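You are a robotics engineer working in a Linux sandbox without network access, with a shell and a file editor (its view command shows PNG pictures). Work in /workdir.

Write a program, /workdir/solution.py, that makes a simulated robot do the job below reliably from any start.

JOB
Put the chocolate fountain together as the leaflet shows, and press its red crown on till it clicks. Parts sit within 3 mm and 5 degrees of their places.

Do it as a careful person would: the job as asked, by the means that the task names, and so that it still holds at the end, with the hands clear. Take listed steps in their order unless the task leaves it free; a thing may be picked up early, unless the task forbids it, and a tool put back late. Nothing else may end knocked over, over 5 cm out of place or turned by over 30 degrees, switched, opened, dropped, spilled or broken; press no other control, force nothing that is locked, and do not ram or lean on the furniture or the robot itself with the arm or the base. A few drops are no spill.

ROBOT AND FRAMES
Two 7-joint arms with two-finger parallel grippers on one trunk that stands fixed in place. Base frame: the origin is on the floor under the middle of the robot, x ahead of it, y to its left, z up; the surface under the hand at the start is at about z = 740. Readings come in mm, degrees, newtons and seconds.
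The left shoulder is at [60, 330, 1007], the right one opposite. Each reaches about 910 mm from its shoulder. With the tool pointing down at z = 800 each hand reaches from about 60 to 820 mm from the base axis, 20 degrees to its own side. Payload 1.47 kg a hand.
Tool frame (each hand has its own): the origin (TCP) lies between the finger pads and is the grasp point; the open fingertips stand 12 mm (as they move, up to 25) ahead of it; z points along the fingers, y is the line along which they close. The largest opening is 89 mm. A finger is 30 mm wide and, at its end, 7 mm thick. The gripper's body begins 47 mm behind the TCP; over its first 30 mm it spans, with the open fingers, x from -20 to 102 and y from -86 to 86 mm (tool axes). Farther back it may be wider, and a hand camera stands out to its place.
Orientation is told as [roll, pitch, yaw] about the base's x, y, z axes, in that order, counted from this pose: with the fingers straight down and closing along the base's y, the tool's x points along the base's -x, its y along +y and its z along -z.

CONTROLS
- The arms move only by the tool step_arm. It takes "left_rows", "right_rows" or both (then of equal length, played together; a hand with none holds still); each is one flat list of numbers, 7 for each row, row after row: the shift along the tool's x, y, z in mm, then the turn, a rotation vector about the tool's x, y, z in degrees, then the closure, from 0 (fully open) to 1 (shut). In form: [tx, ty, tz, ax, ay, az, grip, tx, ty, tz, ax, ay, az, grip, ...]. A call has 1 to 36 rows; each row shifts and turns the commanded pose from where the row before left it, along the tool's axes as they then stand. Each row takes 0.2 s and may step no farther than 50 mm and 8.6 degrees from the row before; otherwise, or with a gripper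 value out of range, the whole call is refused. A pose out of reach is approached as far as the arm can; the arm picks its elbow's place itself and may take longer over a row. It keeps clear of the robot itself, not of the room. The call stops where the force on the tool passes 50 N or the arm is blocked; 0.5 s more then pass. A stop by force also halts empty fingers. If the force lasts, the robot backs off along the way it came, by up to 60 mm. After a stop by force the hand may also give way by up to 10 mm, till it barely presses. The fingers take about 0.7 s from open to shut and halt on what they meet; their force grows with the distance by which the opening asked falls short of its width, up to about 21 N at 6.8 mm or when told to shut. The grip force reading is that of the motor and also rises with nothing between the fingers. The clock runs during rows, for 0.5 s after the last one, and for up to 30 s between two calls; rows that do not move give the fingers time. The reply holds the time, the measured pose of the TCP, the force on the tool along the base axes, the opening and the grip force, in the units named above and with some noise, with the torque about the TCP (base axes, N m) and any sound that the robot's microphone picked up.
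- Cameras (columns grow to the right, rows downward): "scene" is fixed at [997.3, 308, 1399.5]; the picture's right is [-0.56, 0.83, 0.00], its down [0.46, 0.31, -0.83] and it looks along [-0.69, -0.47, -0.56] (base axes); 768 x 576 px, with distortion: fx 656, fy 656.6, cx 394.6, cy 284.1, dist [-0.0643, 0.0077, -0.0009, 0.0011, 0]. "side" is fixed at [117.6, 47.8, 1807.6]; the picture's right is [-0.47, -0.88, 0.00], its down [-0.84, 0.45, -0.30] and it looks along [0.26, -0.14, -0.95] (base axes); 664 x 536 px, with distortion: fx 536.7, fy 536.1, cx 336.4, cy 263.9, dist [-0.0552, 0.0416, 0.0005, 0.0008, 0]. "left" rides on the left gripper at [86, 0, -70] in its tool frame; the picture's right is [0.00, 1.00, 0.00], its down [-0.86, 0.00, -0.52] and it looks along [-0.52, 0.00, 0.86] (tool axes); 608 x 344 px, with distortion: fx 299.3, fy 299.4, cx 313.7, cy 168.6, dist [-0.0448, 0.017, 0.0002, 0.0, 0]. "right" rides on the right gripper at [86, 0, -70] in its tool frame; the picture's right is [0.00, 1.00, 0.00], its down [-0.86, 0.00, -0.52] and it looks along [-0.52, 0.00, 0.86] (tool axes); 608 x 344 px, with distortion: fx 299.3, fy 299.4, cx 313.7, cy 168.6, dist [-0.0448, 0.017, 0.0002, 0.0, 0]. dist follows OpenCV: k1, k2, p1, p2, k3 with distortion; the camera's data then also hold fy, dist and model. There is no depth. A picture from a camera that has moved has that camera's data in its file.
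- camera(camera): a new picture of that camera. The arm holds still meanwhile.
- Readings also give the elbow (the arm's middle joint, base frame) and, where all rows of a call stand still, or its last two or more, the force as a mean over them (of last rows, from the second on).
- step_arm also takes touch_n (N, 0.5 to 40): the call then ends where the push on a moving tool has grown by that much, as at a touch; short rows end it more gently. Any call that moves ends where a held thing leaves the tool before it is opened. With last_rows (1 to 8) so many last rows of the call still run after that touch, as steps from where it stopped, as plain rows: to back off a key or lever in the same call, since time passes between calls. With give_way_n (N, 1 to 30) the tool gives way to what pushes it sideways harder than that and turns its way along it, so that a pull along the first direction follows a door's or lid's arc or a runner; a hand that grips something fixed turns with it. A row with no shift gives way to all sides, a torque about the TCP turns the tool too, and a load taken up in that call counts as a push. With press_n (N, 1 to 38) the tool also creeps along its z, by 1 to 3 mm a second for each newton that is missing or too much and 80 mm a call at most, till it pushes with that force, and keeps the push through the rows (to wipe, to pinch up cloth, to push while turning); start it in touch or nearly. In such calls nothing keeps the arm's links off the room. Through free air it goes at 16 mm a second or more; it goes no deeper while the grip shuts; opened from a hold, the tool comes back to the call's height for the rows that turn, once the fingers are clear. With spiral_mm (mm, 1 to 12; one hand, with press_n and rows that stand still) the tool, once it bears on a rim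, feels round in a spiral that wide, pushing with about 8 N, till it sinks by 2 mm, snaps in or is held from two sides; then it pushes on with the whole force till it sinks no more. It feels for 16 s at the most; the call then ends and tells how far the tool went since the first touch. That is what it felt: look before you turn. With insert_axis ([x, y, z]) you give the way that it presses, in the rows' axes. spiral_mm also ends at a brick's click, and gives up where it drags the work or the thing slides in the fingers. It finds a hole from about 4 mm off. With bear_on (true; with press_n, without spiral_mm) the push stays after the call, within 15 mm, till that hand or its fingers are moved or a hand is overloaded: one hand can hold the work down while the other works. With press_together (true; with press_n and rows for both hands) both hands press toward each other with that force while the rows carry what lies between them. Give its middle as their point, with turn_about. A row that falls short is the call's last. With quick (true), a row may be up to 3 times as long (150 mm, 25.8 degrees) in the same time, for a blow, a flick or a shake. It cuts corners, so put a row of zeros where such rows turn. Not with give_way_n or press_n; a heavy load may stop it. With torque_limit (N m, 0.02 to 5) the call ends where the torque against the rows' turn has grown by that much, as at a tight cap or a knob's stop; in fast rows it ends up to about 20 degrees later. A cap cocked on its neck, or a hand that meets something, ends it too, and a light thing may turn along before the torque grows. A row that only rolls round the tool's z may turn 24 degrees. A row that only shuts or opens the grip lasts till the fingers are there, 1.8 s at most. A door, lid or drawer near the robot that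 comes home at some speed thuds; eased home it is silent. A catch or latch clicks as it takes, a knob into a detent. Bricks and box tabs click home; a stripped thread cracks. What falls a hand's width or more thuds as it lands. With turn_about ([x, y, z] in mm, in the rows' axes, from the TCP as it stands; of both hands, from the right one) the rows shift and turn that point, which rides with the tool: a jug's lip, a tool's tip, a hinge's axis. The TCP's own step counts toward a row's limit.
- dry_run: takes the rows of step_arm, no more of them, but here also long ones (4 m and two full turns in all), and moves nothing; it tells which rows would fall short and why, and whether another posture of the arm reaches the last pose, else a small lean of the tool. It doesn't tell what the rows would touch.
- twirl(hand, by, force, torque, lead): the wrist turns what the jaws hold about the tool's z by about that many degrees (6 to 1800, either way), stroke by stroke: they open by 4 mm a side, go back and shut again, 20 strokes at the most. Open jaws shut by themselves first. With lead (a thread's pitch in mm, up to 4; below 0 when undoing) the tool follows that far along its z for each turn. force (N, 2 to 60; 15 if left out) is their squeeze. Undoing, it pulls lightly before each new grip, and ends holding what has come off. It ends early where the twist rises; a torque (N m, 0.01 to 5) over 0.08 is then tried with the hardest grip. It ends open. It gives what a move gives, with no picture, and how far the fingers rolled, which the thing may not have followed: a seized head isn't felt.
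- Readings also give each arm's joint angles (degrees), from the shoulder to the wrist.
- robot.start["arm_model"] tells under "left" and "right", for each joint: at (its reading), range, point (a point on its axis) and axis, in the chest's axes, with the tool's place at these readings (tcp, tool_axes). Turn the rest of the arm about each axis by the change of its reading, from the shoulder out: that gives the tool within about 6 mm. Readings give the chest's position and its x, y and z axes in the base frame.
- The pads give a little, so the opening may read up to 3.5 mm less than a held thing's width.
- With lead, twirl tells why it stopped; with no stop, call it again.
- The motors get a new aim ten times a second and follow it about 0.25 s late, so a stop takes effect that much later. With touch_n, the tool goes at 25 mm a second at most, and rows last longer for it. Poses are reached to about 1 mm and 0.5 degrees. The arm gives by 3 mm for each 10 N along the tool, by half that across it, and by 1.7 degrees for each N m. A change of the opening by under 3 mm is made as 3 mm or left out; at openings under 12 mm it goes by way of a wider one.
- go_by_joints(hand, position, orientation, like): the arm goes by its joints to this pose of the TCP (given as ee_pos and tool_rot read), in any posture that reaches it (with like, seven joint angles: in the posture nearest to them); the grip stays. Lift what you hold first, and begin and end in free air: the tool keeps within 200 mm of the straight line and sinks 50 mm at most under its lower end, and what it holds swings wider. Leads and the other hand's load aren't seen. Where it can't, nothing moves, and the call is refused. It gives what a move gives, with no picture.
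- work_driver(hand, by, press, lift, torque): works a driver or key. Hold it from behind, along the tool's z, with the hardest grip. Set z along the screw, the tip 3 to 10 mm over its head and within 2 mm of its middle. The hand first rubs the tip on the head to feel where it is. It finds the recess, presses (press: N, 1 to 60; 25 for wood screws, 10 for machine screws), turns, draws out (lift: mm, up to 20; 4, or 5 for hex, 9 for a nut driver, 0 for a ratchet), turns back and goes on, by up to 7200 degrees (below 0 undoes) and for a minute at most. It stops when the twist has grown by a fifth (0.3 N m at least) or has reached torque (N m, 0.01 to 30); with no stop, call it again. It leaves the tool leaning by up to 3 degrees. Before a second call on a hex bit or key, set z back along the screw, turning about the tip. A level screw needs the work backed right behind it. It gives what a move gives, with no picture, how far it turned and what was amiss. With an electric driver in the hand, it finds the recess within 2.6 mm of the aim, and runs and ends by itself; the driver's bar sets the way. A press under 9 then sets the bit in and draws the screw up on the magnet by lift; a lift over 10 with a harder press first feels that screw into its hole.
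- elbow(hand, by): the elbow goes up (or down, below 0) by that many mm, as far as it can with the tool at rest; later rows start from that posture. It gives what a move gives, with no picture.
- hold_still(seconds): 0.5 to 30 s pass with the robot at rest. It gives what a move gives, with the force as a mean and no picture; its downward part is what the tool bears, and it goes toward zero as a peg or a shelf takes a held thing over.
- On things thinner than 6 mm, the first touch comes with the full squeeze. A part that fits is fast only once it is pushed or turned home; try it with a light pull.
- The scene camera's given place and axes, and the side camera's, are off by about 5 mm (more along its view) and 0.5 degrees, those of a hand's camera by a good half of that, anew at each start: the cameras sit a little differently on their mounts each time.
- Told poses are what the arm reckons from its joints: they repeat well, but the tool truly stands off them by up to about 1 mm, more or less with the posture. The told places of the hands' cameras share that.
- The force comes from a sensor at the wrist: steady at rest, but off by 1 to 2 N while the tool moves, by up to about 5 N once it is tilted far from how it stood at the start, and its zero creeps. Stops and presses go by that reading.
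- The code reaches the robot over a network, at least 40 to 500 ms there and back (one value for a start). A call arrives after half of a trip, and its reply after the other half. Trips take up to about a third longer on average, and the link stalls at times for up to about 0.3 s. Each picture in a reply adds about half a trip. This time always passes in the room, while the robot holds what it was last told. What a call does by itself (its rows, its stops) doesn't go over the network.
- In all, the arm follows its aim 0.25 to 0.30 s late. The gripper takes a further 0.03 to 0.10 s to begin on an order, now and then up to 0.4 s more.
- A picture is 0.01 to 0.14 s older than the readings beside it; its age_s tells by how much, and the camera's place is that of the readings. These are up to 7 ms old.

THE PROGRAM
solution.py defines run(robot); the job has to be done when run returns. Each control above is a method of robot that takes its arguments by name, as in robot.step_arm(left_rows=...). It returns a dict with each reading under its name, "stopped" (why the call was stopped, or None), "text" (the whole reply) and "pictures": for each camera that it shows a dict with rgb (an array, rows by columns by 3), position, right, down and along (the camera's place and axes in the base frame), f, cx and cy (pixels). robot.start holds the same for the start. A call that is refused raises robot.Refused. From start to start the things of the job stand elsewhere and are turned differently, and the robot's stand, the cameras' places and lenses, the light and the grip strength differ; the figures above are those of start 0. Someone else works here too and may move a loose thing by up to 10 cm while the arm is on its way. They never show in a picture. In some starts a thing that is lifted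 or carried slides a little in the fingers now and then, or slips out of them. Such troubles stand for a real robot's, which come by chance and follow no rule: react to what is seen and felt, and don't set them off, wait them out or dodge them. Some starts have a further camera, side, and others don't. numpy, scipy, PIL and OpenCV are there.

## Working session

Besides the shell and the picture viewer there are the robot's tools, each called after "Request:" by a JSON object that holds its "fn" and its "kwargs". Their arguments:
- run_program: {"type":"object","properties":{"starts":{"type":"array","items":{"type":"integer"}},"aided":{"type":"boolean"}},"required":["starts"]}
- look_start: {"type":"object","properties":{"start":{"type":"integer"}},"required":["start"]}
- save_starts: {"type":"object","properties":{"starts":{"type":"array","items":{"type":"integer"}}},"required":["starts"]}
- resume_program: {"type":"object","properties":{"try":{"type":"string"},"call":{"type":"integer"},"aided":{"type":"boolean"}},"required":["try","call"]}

Start 0 reads:
clock: 0.0
left_ee_pos: [463.2, -6.7, 1015.1]
left_tool_rot: [0.0, 0.0, 0.1]
left_contact_force: [0.0, 0.0, 0.0]
left_torque: [0.0, 0.0, 0.0]
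left_gripper_width: 88.9
left_finger_force: 0.1
left_joint angles: [28.6, 9.5, 12.3, 97.7, -2.1, 73.1, -138.5]
left_elbow: [140.9, 273.1, 1287.9]
right_ee_pos: [384.6, -370.6, 1084.2]
right_tool_rot: [-0.1, -0.1, 0.1]
right_contact_force: [0.0, 0.0, 0.0]
right_torque: [0.0, 0.0, 0.0]
right_gripper_width: 88.9
right_finger_force: 0.1
right_joint angles: [-62.4, -40.7, 37.3, 123.7, 23.3, 90.5, 147.8]
right_elbow: [13.9, -174.0, 1255.8]
chest position: [0.0, 0.0, 1007.0]
chest axes: [[1.0, 0.0004, 0.0], [-0.0004, 1.0, 0.0], [0.0, 0.0, 1.0]]
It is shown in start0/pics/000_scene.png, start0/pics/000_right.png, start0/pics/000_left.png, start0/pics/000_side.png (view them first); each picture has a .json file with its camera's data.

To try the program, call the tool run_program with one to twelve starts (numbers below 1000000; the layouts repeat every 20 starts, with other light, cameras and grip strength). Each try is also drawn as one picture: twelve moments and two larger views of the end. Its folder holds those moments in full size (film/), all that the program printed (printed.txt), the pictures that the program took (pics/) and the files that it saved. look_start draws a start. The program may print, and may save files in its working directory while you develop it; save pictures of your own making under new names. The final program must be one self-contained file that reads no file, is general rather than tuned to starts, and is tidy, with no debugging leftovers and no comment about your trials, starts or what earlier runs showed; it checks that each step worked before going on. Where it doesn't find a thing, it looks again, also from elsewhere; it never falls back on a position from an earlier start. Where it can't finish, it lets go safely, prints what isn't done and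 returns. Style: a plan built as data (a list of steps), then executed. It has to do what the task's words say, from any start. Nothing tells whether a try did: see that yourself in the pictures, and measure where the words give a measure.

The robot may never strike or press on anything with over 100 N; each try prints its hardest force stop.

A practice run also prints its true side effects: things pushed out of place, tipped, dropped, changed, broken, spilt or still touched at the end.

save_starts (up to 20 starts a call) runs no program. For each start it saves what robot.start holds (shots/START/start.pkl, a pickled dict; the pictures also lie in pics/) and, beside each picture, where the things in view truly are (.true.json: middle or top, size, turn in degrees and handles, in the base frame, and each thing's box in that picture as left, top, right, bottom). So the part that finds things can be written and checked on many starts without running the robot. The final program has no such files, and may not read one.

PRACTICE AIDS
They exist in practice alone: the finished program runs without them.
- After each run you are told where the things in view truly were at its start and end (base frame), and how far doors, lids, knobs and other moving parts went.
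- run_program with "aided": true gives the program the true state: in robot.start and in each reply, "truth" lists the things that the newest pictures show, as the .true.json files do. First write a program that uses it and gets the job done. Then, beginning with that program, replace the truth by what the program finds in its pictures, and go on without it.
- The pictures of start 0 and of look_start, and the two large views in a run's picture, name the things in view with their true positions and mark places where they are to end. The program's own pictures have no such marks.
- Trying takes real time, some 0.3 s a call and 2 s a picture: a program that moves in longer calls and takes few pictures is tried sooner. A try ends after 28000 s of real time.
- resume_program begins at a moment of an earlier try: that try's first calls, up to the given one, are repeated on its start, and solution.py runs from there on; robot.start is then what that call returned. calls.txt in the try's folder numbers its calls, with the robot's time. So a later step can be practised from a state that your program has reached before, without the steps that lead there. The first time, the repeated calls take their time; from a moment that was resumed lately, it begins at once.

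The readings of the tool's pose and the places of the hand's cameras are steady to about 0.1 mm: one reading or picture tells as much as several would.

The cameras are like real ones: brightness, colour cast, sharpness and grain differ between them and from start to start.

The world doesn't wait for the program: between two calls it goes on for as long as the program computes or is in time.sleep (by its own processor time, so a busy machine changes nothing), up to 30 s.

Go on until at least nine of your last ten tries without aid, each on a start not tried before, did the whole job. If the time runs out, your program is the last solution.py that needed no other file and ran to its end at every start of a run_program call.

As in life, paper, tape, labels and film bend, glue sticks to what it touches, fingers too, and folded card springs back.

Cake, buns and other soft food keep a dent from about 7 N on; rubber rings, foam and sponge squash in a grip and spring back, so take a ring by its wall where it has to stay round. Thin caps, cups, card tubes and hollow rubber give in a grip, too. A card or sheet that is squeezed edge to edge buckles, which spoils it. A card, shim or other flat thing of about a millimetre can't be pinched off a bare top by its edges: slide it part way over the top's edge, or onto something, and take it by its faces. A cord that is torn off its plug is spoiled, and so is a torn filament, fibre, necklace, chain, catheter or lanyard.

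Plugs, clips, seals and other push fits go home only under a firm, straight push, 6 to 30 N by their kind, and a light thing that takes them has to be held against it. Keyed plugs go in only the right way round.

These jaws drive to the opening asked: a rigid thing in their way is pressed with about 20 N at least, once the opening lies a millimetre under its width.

```bash
cd /workdir; ls -laR . | head -60; cat start0/pics/*.json; nproc; free -g; python3 -V
```

```text
.:
total 16
drwxr-xr-x  4 agent agent 4096 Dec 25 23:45 .
drwxr-xr-x 22 root  root  4096 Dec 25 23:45 ..
drwxr-xr-x  2 agent agent 4096 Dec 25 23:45 pics
drwxr-xr-x  3 agent agent 4096 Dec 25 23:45 start0

./pics:
total 8
drwxr-xr-x 2 agent agent 4096 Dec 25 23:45 .
drwxr-xr-x 4 agent agent 4096 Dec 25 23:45 ..

./start0:
total 12
drwxr-xr-x 3 agent agent 4096 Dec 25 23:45 .
drwxr-xr-x 4 agent agent 4096 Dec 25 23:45 ..
drwxr-xr-x 2 agent agent 4096 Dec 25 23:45 pics

./start0/pics:
total 1644
drwxr-xr-x 2 agent agent   4096 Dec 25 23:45 .
drwxr-xr-x 3 agent agent   4096 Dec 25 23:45 ..
-rw-r--r-- 1 agent agent    263 Jan  1  1970 000_left.json
-rw-r--r-- 1 agent agent 301130 Jan  1  1970 000_left.png
-rw-r--r-- 1 agent agent    270 Jan  1  1970 000_right.json
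-rw-r--r-- 1 agent agent 309671 Jan  1  1970 000_right.png
-rw-r--r-- 1 agent agent    274 Jan  1  1970 000_scene.json
-rw-r--r-- 1 agent agent 552971 Jan  1  1970 000_scene.png
-rw-r--r-- 1 agent agent    271 Jan  1  1970 000_side.json
-rw-r--r-- 1 agent agent 486947 Jan  1  1970 000_side.png
{"position": [376.9, -6.6, 1085.1], "right": [-0.002, 1.0, -0.0015], "down": [0.856, 0.0025, 0.517], "along": [0.517, -0.0002, -0.856], "f": 299.3, "cx": 313.7, "cy": 168.6, "fy": 299.4, "dist": [-0.0448, 0.017, 0.0002, 0.0, 0], "model": "radial", "age_s": 0.033}{"position": [297.8, -371.0, 1153.0], "right": [-0.0009, 1.0, -0.0022], "down": [0.8555, 0.0019, 0.5178], "along": [0.5178, -0.0014, -0.8555], "f": 299.3, "cx": 313.7, "cy": 168.6, "fy": 299.4, "dist": [-0.0448, 0.017, 0.0002, 0.0, 0], "model": "radial", "age_s": 0.039}{"position": [997.3, 308.0, 1399.5], "right": [-0.5607, 0.828, 0.0], "down": [0.4619, 0.3128, -0.8299], "along": [-0.6872, -0.4653, -0.5579], "f": 656.0, "cx": 394.6, "cy": 284.1, "fy": 656.6, "dist": [-0.0643, 0.0077, -0.0009, 0.0011, 0], "model": "radial", "age_s": 0.097}{"position": [117.6, 47.8, 1807.6], "right": [-0.4732, -0.881, 0.0], "down": [-0.8409, 0.4517, -0.298], "along": [0.2625, -0.141, -0.9546], "f": 536.7, "cx": 336.4, "cy": 263.9, "fy": 536.1, "dist": [-0.0552, 0.0416, 0.0005, 0.0008, 0], "model": "radial", "age_s": 0.091}2
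               total        used        free      shared  buff/cache   available
Mem:               3           0           3           0           0           3
Swap:              0           0           0
Python 3.13.15
```

View /workdir/start0/pics/000_scene.png

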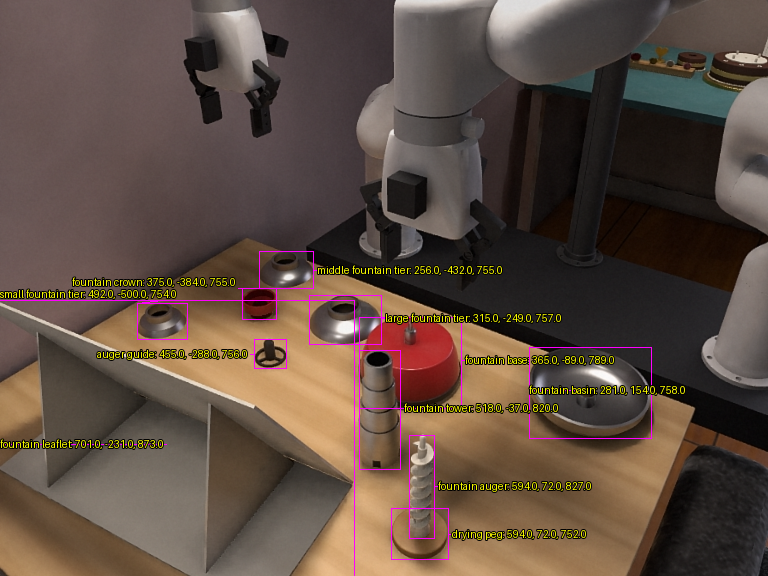

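View /workdir/start0/pics/000_right.png

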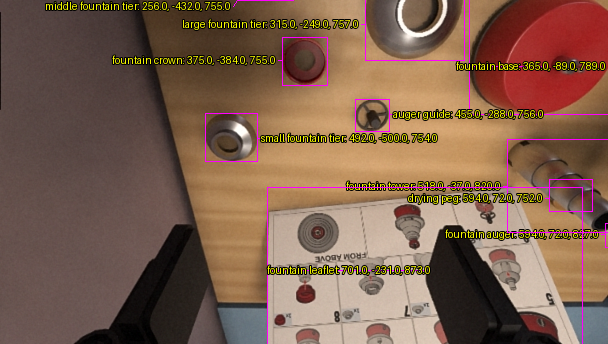

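View /workdir/start0/pics/000_left.png

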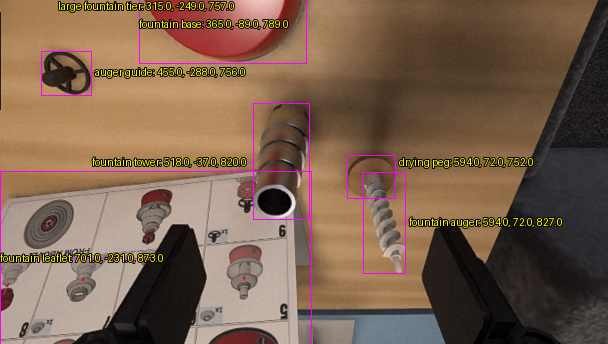

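View /workdir/start0/pics/000_side.png

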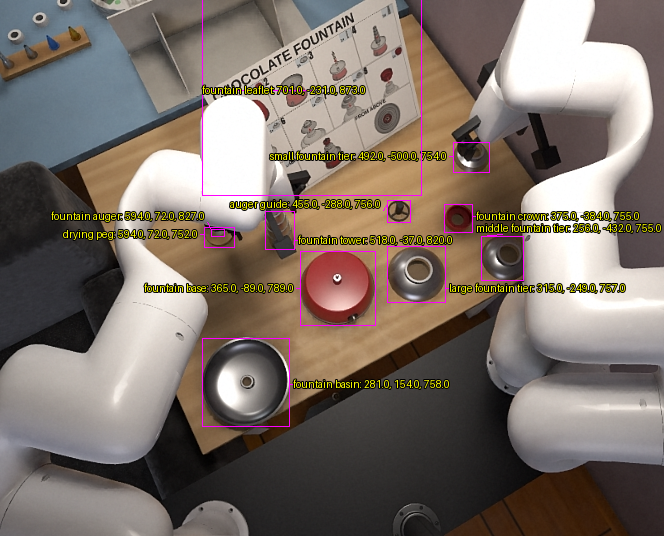

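Request:
{"fn": "save_starts", "kwargs": {"starts": [0,1,2,3,4,5,6,7,8,9,10,11,12,13,14,15,16,17,18,19]}}

```text
shots/0: start.pkl, pics/000_scene.true.json, pics/000_right.true.json, pics/000_left.true.json, pics/000_side.true.json
shots/1: start.pkl, pics/000_scene.true.json, pics/000_right.true.json, pics/000_left.true.json, pics/000_side.true.json
shots/2: start.pkl, pics/000_scene.true.json, pics/000_right.true.json, pics/000_left.true.json, pics/000_side.true.json
shots/3: start.pkl, pics/000_scene.true.json, pics/000_right.true.json, pics/000_left.true.json, pics/000_side.true.json
shots/4: start.pkl, pics/000_scene.true.json, pics/000_right.true.json, pics/000_left.true.json, pics/000_side.true.json
shots/5: start.pkl, pics/000_scene.true.json, pics/000_right.true.json, pics/000_left.true.json, pics/000_side.true.json
shots/6: start.pkl, pics/000_scene.true.json, pics/000_right.true.json, pics/000_left.true.json, pics/000_side.true.json
shots/7: start.pkl, pics/000_scene.true.json, pics/000_right.true.json, pics/000_left.true.json, pics/000_side.true.json
shots/8: start.pkl, pics/000_scene.true.json, pics/000_right.true.json, pics/000_left.true.json, pics/000_side.true.json
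shots/9: start.pkl, pics/000_scene.true.json, pics/000_right.true.json, pics/000_left.true.json, pics/000_side.true.json
shots/10: start.pkl, pics/000_scene.true.json, pics/000_right.true.json, pics/000_left.true.json, pics/000_side.true.json
shots/11: start.pkl, pics/000_scene.true.json, pics/000_right.true.json, pics/000_left.true.json, pics/000_side.true.json
shots/12: start.pkl, pics/000_scene.true.json, pics/000_right.true.json, pics/000_left.true.json, pics/000_side.true.json
shots/13: start.pkl, pics/000_scene.true.json, pics/000_right.true.json, pics/000_left.true.json, pics/000_side.true.json
shots/14: start.pkl, pics/000_scene.true.json, pics/000_right.true.json, pics/000_left.true.json, pics/000_side.true.json
shots/15: start.pkl, pics/000_scene.true.json, pics/000_right.true.json, pics/000_left.true.json, pics/000_side.true.json
shots/16: start.pkl, pics/000_scene.true.json, pics/000_right.true.json, pics/000_left.true.json, pics/000_side.true.json
shots/17: start.pkl, pics/000_scene.true.json, pics/000_right.true.json, pics/000_left.true.json, pics/000_side.true.json
shots/18: start.pkl, pics/000_scene.true.json, pics/000_right.true.json, pics/000_left.true.json, pics/000_side.true.json
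shots/19: start.pkl, pics/000_scene.true.json, pics/000_right.true.json, pics/000_left.true.json, pics/000_side.true.json
```

```bash
cd /workdir; ls shots/0 shots/0/pics; cat shots/0/pics/000_scene.true.json; python3 -c "
import pickle
d=pickle.load(open('shots/0/start.pkl','rb'))
for k,v in d.items():
    if k=='pictures':
        for c,p in v.items(): print(c,{a:(b if a!='rgb' else b.shape) for a,b in p.items()})
    else: print(k,v)
"
```

```text
shots/0:
pics
start.pkl

shots/0/pics:
000_left.json
000_left.png
000_left.true.json
000_right.json
000_right.png
000_right.true.json
000_scene.json
000_scene.png
000_scene.true.json
000_side.json
000_side.png
000_side.true.json
{"time_s": 0.0, "things": [{"name": "fountain base", "centre": [365.0, -89.0, 789.0], "size": [152.0, 152.0, 99.0], "yaw": -93.0, "tilt": 0, "foot_top_z": [740.0, 839.0], "box": [359, 317, 461, 408]}, {"name": "fountain basin", "centre": [281.0, 154.0, 758.0], "size": [163.0, 159.0, 37.0], "yaw": 74.0, "tilt": 0, "foot_top_z": [740.0, 777.0], "box": [529, 347, 651, 438]}, {"name": "fountain auger", "centre": [594.0, 72.0, 827.0], "size": [24.0, 24.0, 154.0], "yaw": -89.0, "tilt": 0, "foot_top_z": [750.0, 904.0], "box": [409, 435, 434, 538]}, {"name": "fountain tower", "centre": [518.0, -37.0, 820.0], "size": [52.0, 49.0, 160.0], "yaw": 116.0, "tilt": 0, "foot_top_z": [740.0, 900.0], "box": [359, 350, 400, 469]}, {"name": "large fountain tier", "centre": [315.0, -249.0, 757.0], "size": [124.0, 118.0, 34.0], "yaw": -88.0, "tilt": 0, "foot_top_z": [740.0, 774.0], "box": [309, 295, 381, 344]}, {"name": "middle fountain tier", "centre": [256.0, -432.0, 755.0], "size": [103.0, 98.0, 31.0], "yaw": 87.0, "tilt": 0, "foot_top_z": [740.0, 771.0], "box": [259, 251, 313, 288]}, {"name": "small fountain tier",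 "centre": [492.0, -500.0, 754.0], "size": [82.0, 78.0, 28.0], "yaw": -2.0, "tilt": 0, "foot_top_z": [740.0, 768.0], "box": [137, 303, 187, 339]}, {"name": "auger guide", "centre": [455.0, -288.0, 756.0], "size": [48.0, 46.0, 33.0], "yaw": -21.0, "tilt": 0, "foot_top_z": [740.0, 773.0], "box": [254, 339, 286, 368]}, {"name": "fountain crown", "centre": [375.0, -384.0, 755.0], "size": [56.0, 56.0, 30.0], "yaw": -86.0, "tilt": 0, "foot_top_z": [740.0, 770.0], "box": [242, 288, 276, 319]}, {"name": "drying peg", "centre": [594.0, 72.0, 752.0], "size": [64.0, 64.0, 24.0], "yaw": -89.0, "tilt": 0, "foot_top_z": [740.0, 764.0], "box": [391, 508, 448, 559]}, {"name": "fountain leaflet", "centre": [701.0, -231.0, 873.0], "size": [420.0, 193.0, 265.0], "yaw": -83.0, "tilt": 0, "foot_top_z": [740.0, 1005.0], "box": [-7, 300, 354, 589]}]}stopped None
text clock: 0.0
left_ee_pos: [463.2, -6.7, 1015.1]
left_tool_rot: [0.0, 0.0, 0.1]
left_contact_force: [0.0, 0.0, 0.0]
left_torque: [0.0, 0.0, 0.0]
left_gripper_width: 88.9
left_finger_force: 0.1
left_joint angles: [28.6, 9.5, 12.3, 97.7, -2.1, 73.1, -138.5]
left_elbow: [140.9, 273.1, 1287.9]
right_ee_pos: [384.6, -370.6, 1084.2]
right_tool_rot: [-0.1, -0.1, 0.1]
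right_contact_force: [0.0, 0.0, 0.0]
right_torque: [0.0, 0.0, 0.0]
right_gripper_width: 88.9
right_finger_force: 0.1
right_joint angles: [-62.4, -40.7, 37.3, 123.7, 23.3, 90.5, 147.8]
right_elbow: [13.9, -174.0, 1255.8]
chest position: [0.0, 0.0, 1007.0]
chest axes: [[1.0, 0.0004, 0.0], [-0.0004, 1.0, 0.0], [0.0, 0.0, 1.0]]
clock 0.0
left_ee_pos [463.2, -6.7, 1015.1]
left_tool_rot [0.0, 0.0, 0.1]
left_contact_force [0.0, 0.0, 0.0]
left_torque [0.0, 0.0, 0.0]
left_gripper_width 88.9
left_finger_force 0.1
left_joint angles [28.6, 9.5, 12.3, 97.7, -2.1, 73.1, -138.5]
left_elbow [140.9, 273.1, 1287.9]
right_ee_pos [384.6, -370.6, 1084.2]
right_tool_rot [-0.1, -0.1, 0.1]
right_contact_force [0.0, 0.0, 0.0]
right_torque [0.0, 0.0, 0.0]
right_gripper_width 88.9
right_finger_force 0.1
right_joint angles [-62.4, -40.7, 37.3, 123.7, 23.3, 90.5, 147.8]
right_elbow [13.9, -174.0, 1255.8]
chest position [0.0, 0.0, 1007.0]
chest axes [[1.0, 0.0004, 0.0], [-0.0004, 1.0, 0.0], [0.0, 0.0, 1.0]]
scene {'position': array([ 997.3,  308. , 1399.5]), 'right': array([-0.5607,  0.828 ,  0.    ]), 'down': array([ 0.4619,  0.3128, -0.8299]), 'along': array([-0.6872, -0.4653, -0.5579]), 'f': 656.0, 'cx': 394.6, 'cy': 284.1, 'fy': 656.6, 'dist': array([-0.0643,  0.0077, -0.0009,  0.0011,  0.    ]), 'model': 'radial', 'age_s': 0.097, 'rgb': (576, 768, 3)}
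right {'position': array([ 297.8, -371. , 1153. ]), 'right': array([-9.0e-04,  1.0e+00, -2.2e-03]), 'down': array([0.8555, 0.0019, 0.5178]), 'along': array([ 0.5178, -0.0014, -0.8555]), 'f': 299.3, 'cx': 313.7, 'cy': 168.6, 'fy': 299.4, 'dist': array([-0.0448,  0.017 ,  0.0002,  0.    ,  0.    ]), 'model': 'radial', 'age_s': 0.039, 'rgb': (344, 608, 3)}
left {'position': array([ 376.9,   -6.6, 1085.1]), 'right': array([-0.002 ,  1.    , -0.0015]), 'down': array([0.856 , 0.0025, 0.517 ]), 'along': array([ 5.17e-01, -2.00e-04, -8.56e-01]), 'f': 299.3, 'cx': 313.7, 'cy': 168.6, 'fy': 299.4, 'dist': array([-0.0448,  0.017 ,  0.0002,  0.    ,  0.    ]), 'model': 'radial', 'age_s': 0.033, 'rgb': (344, 608, 3)}
side {'position': array([ 117.6,   47.8, 1807.6]), 'right': array([-0.4732, -0.881 ,  0.    ]), 'down': array([-0.8409,  0.4517, -0.298 ]), 'along': array([ 0.2625, -0.141 , -0.9546]), 'f': 536.7, 'cx': 336.4, 'cy': 263.9, 'fy': 536.1, 'dist': array([-0.0552,  0.0416,  0.0005,  0.0008,  0.    ]), 'model': 'radial', 'age_s': 0.091, 'rgb': (536, 664, 3)}
arm_model {'left': {'at': [28.64, 9.46, 12.3, 97.67, -2.13, 73.09, -138.48], 'range': [[-175.0, 175.0], [-116.0, 118.0], [-175.0, 175.0], [-3.0, 181.0], [-175.0, 175.0], [-95.0, 178.0], [-175.0, 175.0]], 'point': [[60.0, 330.0, 0.0], [60.0, 330.0, 0.0], [102.3, 306.9, 289.0], [141.3, 272.8, 280.6], [405.9, 43.4, 255.1], [405.9, 43.4, 255.1], [463.0, -6.8, 158.1]], 'axis': [[0.0, 0.0, -1.0], [0.4793, 0.8777, 0.0], [-0.1443, 0.0788, -0.9864], [0.6528, 0.7567, -0.035], [-0.7178, 0.6326, 0.2908], [0.6613, 0.7501, 0.0005], [-0.0004, -0.0003, 1.0]], 'slides': [False, False, False, False, False, False, False], 'tcp': [463.1, -6.8, 8.3], 'tool_axes': [[-1.0, -0.002, -0.0004], [-0.002, 1.0, 0.0003], [0.0004, 0.0003, -1.0]]}, 'right':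 {'at': [-62.38, -40.69, 37.3, 123.75, 23.26, 90.48, 147.85], 'range': [[-175.0, 175.0], [-116.0, 118.0], [-175.0, 175.0], [-3.0, 181.0], [-175.0, 175.0], [-95.0, 178.0], [-175.0, 175.0]], 'point': [[60.0, -330.0, 0.0], [60.0, -330.0, 0.0], [-28.6, -160.8, 222.2], [14.3, -174.1, 249.4], [320.0, -329.9, 324.0], [320.0, -329.9, 324.0], [384.5, -370.4, 227.1]], 'axis': [[0.0, 0.0, 1.0], [0.886, 0.4637, 0.0], [-0.3023, 0.5776, 0.7583], [0.4918, 0.7759, -0.395], [0.8469, -0.5317, 0.01], [0.5317, 0.8469, -0.0002], [0.0012, -0.001, -1.0]], 'slides': [False, False, False, False, False, False, False], 'tcp': [384.7, -370.5, 77.3], 'tool_axes': [[-1.0, -0.0005, -0.0012], [-0.0005, 1.0, -0.001], [0.0012, -0.001, -1.0]]}}
```

```bash
cd /workdir; cat > tools_common.py <<'E'
import pickle, json, numpy as np, cv2
def load(s): return pickle.load(open(f'/workdir/shots/{s}/start.pkl','rb'))
def truth(s):
    T={}
    import glob
    for f in glob.glob(f'/workdir/shots/{s}/pics/*.true.json'):
        for t in json.load(open(f))['things']: T[t['name']]=t
    return T
E
python3 -c "
from tools_common import *
for s in range(20):
    d=load(s);T=truth(s)
    print('---',s,[k for k in d if k in('side',)], d['left_ee_pos'],d['left_tool_rot'],d['right_ee_pos'],d['right_tool_rot'],d['chest position'],d['scene']['position'],d['scene']['rgb'].shape,d['left']['rgb'].shape,d['left']['f'])
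    for n,t in T.items(): print('   ',n,t['centre'],t['size'],t['yaw'],t['tilt'],t['foot_top_z'])
" | head -260
python3 -c "
from tools_common import *
for g in range(4):
    ims=[cv2.resize(load(s)['scene']['rgb'],(640,480),interpolation=cv2.INTER_AREA) for s in range(g*6,min(20,g*6+6))]
    while len(ims)<6: ims.append(ims[0]*0)
    cv2.imwrite(f'/tmp/m{g}.png',np.vstack([np.hstack(ims[:3]),np.hstack(ims[3:])])[:,:,::-1])
"
```

```text
Traceback (most recent call last):
  File "<string>", line 5, in <module>
    print('---',s,[k for k in d if k in('side',)], d['left_ee_pos'],d['left_tool_rot'],d['right_ee_pos'],d['right_tool_rot'],d['chest position'],d['scene']['position'],d['scene']['rgb'].shape,d['left']['rgb'].shape,d['left']['f'])
                                                                                                                                                 ~^^^^^^^^^
KeyError: 'scene'
Traceback (most recent call last):
  File "<string>", line 4, in <module>
    ims=[cv2.resize(load(s)['scene']['rgb'],(640,480),interpolation=cv2.INTER_AREA) for s in range(g*6,min(20,g*6+6))]
                    ~~~~~~~^^^^^^^^^
KeyError: 'scene'
```

View /tmp/m0.png

```text
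The path /tmp/m0.png does not exist. Please provide a valid path.
```

```bash
cd /workdir; python3 -c "
from tools_common import *
for s in range(20):
    d=load(s);T=truth(s);P=d['pictures']
    print('---',s,list(P), d['left_ee_pos'],d['left_tool_rot'],d['right_ee_pos'],d['right_tool_rot'],d['chest position'],P['scene']['position'],P['scene']['rgb'].shape,P['left']['rgb'].shape,P['left']['f'])
    print('   ',' | '.join(f\"{n.replace('fountain ','')} {[int(x) for x in t['centre']]} {int(t['yaw'])}\" for n,t in T.items()))
    print('   ',[[int(x) for x in t['size']] for n,t in T.items()], T['fountain base']['foot_top_z'])
" | head -260
python3 -c "
from tools_common import *
for g in range(4):
    ims=[cv2.resize(load(s)['pictures']['scene']['rgb'],(640,480),interpolation=cv2.INTER_AREA) for s in range(g*6,min(20,g*6+6))]
    while len(ims)<6: ims.append(ims[0]*0)
    cv2.imwrite(f'/tmp/m{g}.png',np.vstack([np.hstack(ims[:3]),np.hstack(ims[3:])])[:,:,::-1])
"
```

```text
--- 0 ['scene', 'right', 'left', 'side'] [463.2, -6.7, 1015.1] [0.0, 0.0, 0.1] [384.6, -370.6, 1084.2] [-0.1, -0.1, 0.1] [0.0, 0.0, 1007.0] [ 997.3  308.  1399.5] (576, 768, 3) (344, 608, 3) 299.3
    base [365, -89, 789] -93 | basin [281, 154, 758] 74 | auger [594, 72, 827] -89 | tower [518, -37, 820] 116 | large tier [315, -249, 757] -88 | middle tier [256, -432, 755] 87 | small tier [492, -500, 754] -2 | auger guide [455, -288, 756] -21 | crown [375, -384, 755] -86 | drying peg [594, 72, 752] -89 | leaflet [701, -231, 873] -83
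    [[152, 152, 99], [163, 159, 37], [24, 24, 154], [52, 49, 160], [124, 118, 34], [103, 98, 31], [82, 78, 28], [48, 46, 33], [56, 56, 30], [64, 64, 24], [420, 193, 265]] [740.0, 839.0]
--- 1 ['scene', 'right', 'left', 'side'] [483.2, 82.6, 1048.8] [0.0, 0.0, 0.0] [368.5, -279.9, 1112.5] [0.0, 0.0, 0.0] [-0.2, 0.1, 1007.1] [ 829.3  468.4 1517.9] (576, 768, 3) (344, 608, 3) 299.3
    base [513, -74, 789] 65 | basin [386, 216, 758] 176 | auger [538, 211, 827] -103 | tower [630, 110, 820] -27 | large tier [322, -204, 757] 106 | middle tier [376, -434, 755] 13 | small tier [467, -261, 754] 31 | auger guide [567, -468, 756] 94 | crown [573, -350, 755] 11 | drying peg [538, 211, 752] -103 | leaflet [747, -203, 873] -95
    [[152, 152, 99], [163, 159, 37], [24, 24, 154], [52, 49, 160], [124, 118, 34], [103, 98, 31], [82, 78, 28], [48, 46, 33], [56, 56, 30], [64, 64, 24], [420, 193, 265]] [740.0, 839.0]
--- 2 ['scene', 'right', 'left', 'side'] [456.1, 77.7, 1047.2] [0.0, 0.0, 0.0] [443.0, -241.6, 1021.6] [0.0, 0.0, 0.0] [-0.1, 0.1, 1007.0] [ 927.5 -317.6 1665.9] (576, 768, 3) (344, 608, 3) 299.3
    base [432, -3, 789] 8 | basin [418, 217, 758] -94 | auger [634, 237, 827] -118 | tower [738, 177, 820] -46 | large tier [405, -175, 757] -90 | middle tier [379, -327, 755] -74 | small tier [633, -355, 754] -44 | auger guide [533, -196, 756] -126 | crown [614, -221, 755] 98 | drying peg [634, 237, 752] -118 | leaflet [828, -148, 873] -85
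    [[152, 152, 99], [163, 159, 37], [24, 24, 154], [52, 49, 160], [124, 118, 34], [103, 98, 31], [82, 78, 28], [48, 46, 33], [56, 56, 30], [64, 64, 24], [420, 193, 265]] [740.0, 839.0]
--- 3 ['scene', 'right', 'left', 'side'] [389.9, 37.2, 1064.2] [0.0, 0.0, 0.0] [498.9, -411.2, 1081.3] [-0.1, 0.0, 0.3] [-0.0, 0.0, 1006.8] [1032.2   81.7 1589.1] (576, 768, 3) (344, 608, 3) 299.3
    base [496, -67, 789] -86 | basin [404, 151, 758] 60 | auger [640, 90, 827] -52 | tower [648, -188, 820] 66 | large tier [402, -260, 757] -82 | middle tier [425, -428, 755] -86 | small tier [551, -211, 754] -94 | auger guide [547, -473, 756] 140 | crown [578, -326, 755] 99 | drying peg [640, 90, 752] -52
    [[152, 152, 99], [163, 159, 37], [24, 24, 154], [52, 49, 160], [124, 118, 34], [103, 98, 31], [82, 78, 28], [48, 46, 33], [56, 56, 30], [64, 64, 24]] [740.0, 839.0]
--- 4 ['scene', 'right', 'left', 'side'] [381.4, 88.5, 1061.9] [0.0, 0.0, 0.0] [384.8, -256.6, 1060.5] [0.0, 0.0, 0.0] [-0.1, -0.1, 1007.0] [ 704.4  632.4 1440.6] (576, 768, 3) (344, 608, 3) 299.3
    base [479, -40, 789] 16 | basin [416, 223, 758] 37 | auger [609, 181, 827] -84 | tower [651, 64, 820] -74 | large tier [403, -264, 757] -82 | middle tier [352, -430, 755] -46 | small tier [550, -215, 754] -172 | auger guide [532, -342, 756] 132 | crown [616, -334, 755] -19 | drying peg [609, 181, 752] -84
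    [[152, 152, 99], [163, 159, 37], [24, 24, 154], [52, 49, 160], [124, 118, 34], [103, 98, 31], [82, 78, 28], [48, 46, 33], [56, 56, 30], [64, 64, 24]] [740.0, 839.0]
--- 5 ['scene', 'right', 'left', 'side'] [433.2, 162.0, 1019.9] [0.1, 0.0, -0.1] [416.9, -201.5, 1018.5] [0.0, 0.0, -0.1] [-0.0, -0.1, 1006.9] [ 975.4  164.3 1664. ] (576, 768, 3) (344, 608, 3) 299.3
    base [458, 14, 789] -83 | basin [399, 251, 758] 130 | auger [654, 246, 827] -113 | tower [612, -46, 820] 11 | large tier [376, -160, 757] -104 | middle tier [365, -367, 755] 117 | small tier [514, -137, 754] -109 | auger guide [651, -259, 756] -166 | crown [507, -274, 755] -104 | drying peg [654, 246, 752] -113
    [[152, 152, 99], [163, 159, 37], [24, 24, 154], [52, 49, 160], [124, 118, 34], [103, 98, 31], [82, 78, 28], [48, 46, 33], [56, 56, 30], [64, 64, 24]] [740.0, 839.0]
--- 6 ['scene', 'right', 'left', 'side'] [380.5, 92.9, 1080.9] [-0.1, -0.1, 0.0] [467.0, -364.4, 1033.2] [0.0, 0.0, 0.0] [-0.1, -0.1, 1006.8] [ 987.1  132.2 1503.6] (576, 768, 3) (344, 608, 3) 299.3
    base [386, -51, 789] 87 | basin [372, 148, 758] 82 | auger [577, 163, 827] -117 | tower [482, -249, 820] -60 | large tier [327, -221, 757] -92 | middle tier [347, -461, 755] -14 | small tier [589, 17, 754] 19 | auger guide [549, -365, 756] -13 | crown [308, -348, 755] -111 | leaflet [774, -263, 873] -95 | drying peg [577, 163, 752] -117
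    [[152, 152, 99], [163, 159, 37], [24, 24, 154], [52, 49, 160], [124, 118, 34], [103, 98, 31], [82, 78, 28], [48, 46, 33], [56, 56, 30], [420, 193, 265], [64, 64, 24]] [740.0, 839.0]
--- 7 ['scene', 'right', 'left', 'side'] [454.9, 87.1, 1025.1] [-0.1, -0.1, 0.0] [399.0, -234.0, 1045.4] [0.0, 0.1, 0.0] [0.1, 0.1, 1007.1] [1024.5  161.3 1585.3] (576, 768, 3) (344, 608, 3) 299.3
    base [424, -12, 789] -94 | basin [372, 227, 758] -70 | auger [559, 220, 827] -74 | tower [573, 105, 820] 92 | large tier [351, -177, 757] -89 | middle tier [360, -371, 755] -34 | small tier [563, -193, 754] -26 | auger guide [606, -412, 756] 82 | crown [482, -329, 755] -9 | drying peg [559, 220, 752] -74 | leaflet [788, -167, 873] -96
    [[152, 152, 99], [163, 159, 37], [24, 24, 154], [52, 49, 160], [124, 118, 34], [103, 98, 31], [82, 78, 28], [48, 46, 33], [56, 56, 30], [64, 64, 24], [420, 193, 265]] [740.0, 839.0]
--- 8 ['scene', 'right', 'left', 'side'] [424.3, 185.7, 1077.1] [0.0, 0.1, 0.1] [338.3, -197.0, 1016.4] [-0.1, 0.0, 0.1] [-0.2, 0.2, 1007.2] [1009.7  233.8 1665.8] (576, 768, 3) (344, 608, 3) 299.3
    base [628, 3, 789] -89 | basin [516, 228, 758] -111 | auger [706, 231, 827] -86 | tower [766, 145, 820] 143 | large tier [561, -266, 757] 171 | middle tier [497, -426, 755] -138 | small tier [709, -135, 754] -180 | auger guide [685, -320, 756] 143 | crown [595, -137, 755] -178 | drying peg [706, 231, 752] -86
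    [[152, 152, 99], [163, 159, 37], [24, 24, 154], [52, 49, 160], [124, 118, 34], [103, 98, 31], [82, 78, 28], [48, 46, 33], [56, 56, 30], [64, 64, 24]] [740.0, 839.0]
--- 9 ['scene', 'right', 'left', 'side'] [430.3, 170.4, 1051.2] [0.1, 0.0, 0.0] [480.2, -282.6, 1016.7] [-0.1, 0.0, 0.2] [-0.0, -0.0, 1007.0] [1105.9  608.7 1794.5] (576, 768, 3) (344, 608, 3) 299.3
    base [573, -11, 789] -177 | basin [385, 220, 758] 95 | auger [685, 192, 827] -107 | tower [561, 123, 820] 75 | large tier [408, -104, 757] -91 | middle tier [498, -321, 755] 5 | small tier [530, -185, 754] -87 | auger guide [630, -203, 756] 95 | crown [608, -297, 755] 6 | drying peg [685, 192, 752] -107 | leaflet [827, -195, 873] -85
    [[152, 152, 99], [163, 159, 37], [24, 24, 154], [52, 49, 160], [124, 118, 34], [103, 98, 31], [82, 78, 28], [48, 46, 33], [56, 56, 30], [64, 64, 24], [420, 193, 265]] [740.0, 839.0]
--- 10 ['scene', 'right', 'left', 'side'] [378.5, 99.8, 1099.9] [0.0, 0.0, 0.0] [475.9, -276.6, 1009.8] [0.0, 0.2, 0.0] [-0.0, 0.1, 1007.0] [ 279.   635.6 1550.8] (576, 768, 3) (344, 608, 3) 299.3
    base [458, -18, 789] -1 | basin [402, 277, 758] -128 | auger [701, 114, 827] -55 | tower [502, 115, 820] 83 | large tier [404, -185, 757] -88 | middle tier [429, -358, 755] -27 | small tier [609, -109, 754] -9 | auger guide [581, -295, 756] 38 | crown [337, -68, 755] 91 | leaflet [803, -221, 873] -93
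    [[152, 152, 99], [163, 159, 37], [24, 24, 154], [52, 49, 160], [124, 118, 34], [103, 98, 31], [82, 78, 28], [48, 46, 33], [56, 56, 30], [420, 193, 265]] [740.0, 839.0]
--- 11 ['scene', 'right', 'left', 'side'] [379.3, 99.3, 1078.8] [0.1, 0.0, 0.1] [478.0, -344.3, 1043.6] [0.0, 0.0, 0.0] [0.1, -0.1, 1007.2] [  92.   928.6 1628.1] (576, 768, 3) (344, 608, 3) 299.3
    base [578, -12, 789] 175 | basin [461, 250, 758] -138 | auger [697, 249, 827] -69 | tower [431, 13, 820] 96 | large tier [455, -175, 757] -90 | middle tier [469, -313, 755] 92 | small tier [616, -159, 754] -77 | auger guide [621, -280, 756] -156 | crown [491, -421, 755] -1
    [[152, 152, 99], [163, 159, 37], [24, 24, 154], [52, 49, 160], [124, 118, 34], [103, 98, 31], [82, 78, 28], [48, 46, 33], [56, 56, 30]] [740.0, 839.0]
--- 12 ['scene', 'right', 'left', 'side'] [451.1, 202.6, 1084.1] [0.0, 0.0, 0.0] [417.9, -199.6, 1048.3] [0.0, 0.0, 0.0] [-0.1, 0.2, 1007.2] [ 726.   605.5 1457.4] (576, 768, 3) (344, 608, 3) 299.3
    base [450, 32, 789] -86 | basin [380, 283, 758] -97 | auger [531, 255, 827] -96 | tower [600, 104, 820] 65 | large tier [454, -241, 757] -95 | middle tier [339, -409, 755] 60 | small tier [300, 18, 754] 70 | auger guide [595, -381, 756] -171 | crown [576, -172, 755] -89 | drying peg [531, 255, 752] -96 | leaflet [800, -132, 873] -90
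    [[152, 152, 99], [163, 159, 37], [24, 24, 154], [52, 49, 160], [124, 118, 34], [103, 98, 31], [82, 78, 28], [48, 46, 33], [56, 56, 30], [64, 64, 24], [420, 193, 265]] [740.0, 839.0]
--- 13 ['scene', 'right', 'left', 'side'] [457.6, 197.7, 1080.3] [0.0, -0.1, 0.1] [418.0, -198.8, 1044.0] [0.0, 0.0, -0.1] [0.1, -0.0, 1006.9] [-333.1  591.6 1732.9] (576, 768, 3) (344, 608, 3) 299.3
    base [364, 15, 789] -179 | basin [361, 215, 758] 8 | auger [606, 154, 827] -75 | tower [543, 63, 820] -107 | large tier [342, -200, 757] -94 | middle tier [373, -361, 755] 162 | small tier [509, -39, 754] -167 | auger guide [509, -393, 756] 32 | crown [492, -162, 755] -134 | drying peg [606, 154, 752] -75 | leaflet [722, -222, 873] -90
    [[152, 152, 99], [163, 159, 37], [24, 24, 154], [52, 49, 160], [124, 118, 34], [103, 98, 31], [82, 78, 28], [48, 46, 33], [56, 56, 30], [64, 64, 24], [420, 193, 265]] [740.0, 839.0]
--- 14 ['scene', 'right', 'left', 'side'] [446.7, 122.3, 1039.4] [-0.1, -0.1, 0.0] [402.7, -228.4, 1051.8] [0.0, -0.1, 0.1] [-0.0, -0.0, 1007.1] [ 203.9 1361.  1722. ] (576, 768, 3) (344, 608, 3) 299.3
    base [405, 4, 789] -95 | basin [379, 253, 758] -90 | auger [571, 225, 827] -126 | tower [610, 121, 820] 115 | large tier [338, -171, 757] -5 | middle tier [361, -359, 755] -83 | small tier [562, -267, 754] -170 | auger guide [543, -146, 756] -26 | crown [552, 0, 755] 61 | drying peg [571, 225, 752] -126
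    [[152, 152, 99], [163, 159, 37], [24, 24, 154], [52, 49, 160], [124, 118, 34], [103, 98, 31], [82, 78, 28], [48, 46, 33], [56, 56, 30], [64, 64, 24]] [740.0, 839.0]
--- 15 ['scene', 'right', 'left', 'side'] [426.3, 180.0, 1008.8] [-0.1, 0.0, 0.1] [394.6, -242.4, 1102.6] [0.0, 0.1, 0.0] [0.3, 0.1, 1007.0] [1054.7  586.1 1862.8] (576, 768, 3) (344, 608, 3) 299.3
    base [483, 6, 789] -93 | basin [422, 251, 758] -5 | auger [647, 143, 827] -94 | tower [637, -16, 820] -2 | large tier [440, -179, 757] -63 | middle tier [414, -358, 755] -150 | small tier [600, -220, 754] -111 | auger guide [548, -354, 756] 57 | crown [354, -12, 755] 2 | drying peg [647, 143, 752] -94
    [[152, 152, 99], [163, 159, 37], [24, 24, 154], [52, 49, 160], [124, 118, 34], [103, 98, 31], [82, 78, 28], [48, 46, 33], [56, 56, 30], [64, 64, 24]] [740.0, 839.0]
--- 16 ['scene', 'right', 'left', 'side'] [367.0, 136.6, 1075.5] [0.0, 0.0, 0.0] [479.8, -234.3, 1009.9] [0.0, 0.0, 0.1] [0.1, -0.1, 1007.0] [1025.6  300.4 1484.5] (576, 768, 3) (344, 608, 3) 299.3
    base [451, -14, 789] -91 | basin [365, 243, 758] -56 | auger [608, 220, 827] -87 | tower [646, 59, 820] -33 | large tier [346, -174, 757] -94 | middle tier [357, -367, 755] 93 | small tier [539, -149, 754] -91 | auger guide [518, -356, 756] 127 | crown [519, -270, 755] -75 | leaflet [734, -213, 873] -83 | drying peg [608, 220, 752] -87
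    [[152, 152, 99], [163, 159, 37], [24, 24, 154], [52, 49, 160], [124, 118, 34], [103, 98, 31], [82, 78, 28], [48, 46, 33], [56, 56, 30], [420, 193, 265], [64, 64, 24]] [740.0, 839.0]
--- 17 ['scene', 'right', 'left', 'side'] [385.3, 70.6, 1101.4] [-0.1, 0.0, 0.1] [452.4, -309.1, 1051.8] [0.0, 0.0, 0.0] [-0.1, -0.1, 1006.8] [ 482.8  599.8 1533.6] (576, 768, 3) (344, 608, 3) 299.3
    base [332, 22, 789] 91 | basin [294, 229, 758] -97 | auger [481, 134, 827] -110 | tower [583, 96, 820] 150 | large tier [537, -56, 757] 58 | middle tier [313, -403, 755] -19 | small tier [474, -449, 754] -27 | auger guide [541, -323, 756] 129 | crown [398, -193, 755] 156 | drying peg [481, 134, 752] -110 | leaflet [749, -214, 873] -90
    [[152, 152, 99], [163, 159, 37], [24, 24, 154], [52, 49, 160], [124, 118, 34], [103, 98, 31], [82, 78, 28], [48, 46, 33], [56, 56, 30], [64, 64, 24], [420, 193, 265]] [740.0, 839.0]
--- 18 ['scene', 'right', 'left', 'side'] [433.4, 162.0, 1039.6] [0.0, 0.0, 0.0] [402.2, -229.4, 1084.0] [0.0, 0.1, -0.1] [-0.1, -0.1, 1006.7] [ 836.8  365.9 1596.9] (576, 768, 3) (344, 608, 3) 299.3
    base [393, 22, 789] -90 | basin [353, 252, 758] -13 | auger [583, 184, 827] -92 | tower [578, 37, 820] 61 | large tier [361, -157, 757] -94 | middle tier [391, -352, 755] 99 | small tier [582, -79, 754] 176 | auger guide [517, -175, 756] 2 | crown [574, -272, 755] -77 | drying peg [583, 184, 752] -92 | leaflet [764, -221, 873] -96
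    [[152, 152, 99], [163, 159, 37], [24, 24, 154], [52, 49, 160], [124, 118, 34], [103, 98, 31], [82, 78, 28], [48, 46, 33], [56, 56, 30], [64, 64, 24], [420, 193, 265]] [740.0, 839.0]
--- 19 ['scene', 'right', 'left', 'side'] [494.4, 81.4, 1076.1] [0.1, -0.1, 0.0] [397.7, -236.2, 1062.9] [0.0, 0.0, 0.1] [-0.0, -0.1, 1007.1] [ 266.9  930.9 1632.1] (576, 768, 3) (344, 608, 3) 299.3
    base [435, 3, 789] -4 | basin [415, 210, 758] -165 | auger [659, 91, 827] -73 | tower [594, 1, 820] -29 | large tier [408, -164, 757] -91 | middle tier [464, -382, 755] -1 | small tier [609, -144, 754] 84 | auger guide [551, -236, 756] 78 | crown [641, -305, 755] -71 | drying peg [659, 91, 752] -73
    [[152, 152, 99], [163, 159, 37], [24, 24, 154], [52, 49, 160], [124, 118, 34], [103, 98, 31], [82, 78, 28], [48, 46, 33], [56, 56, 30], [64, 64, 24]] [740.0, 839.0]
```

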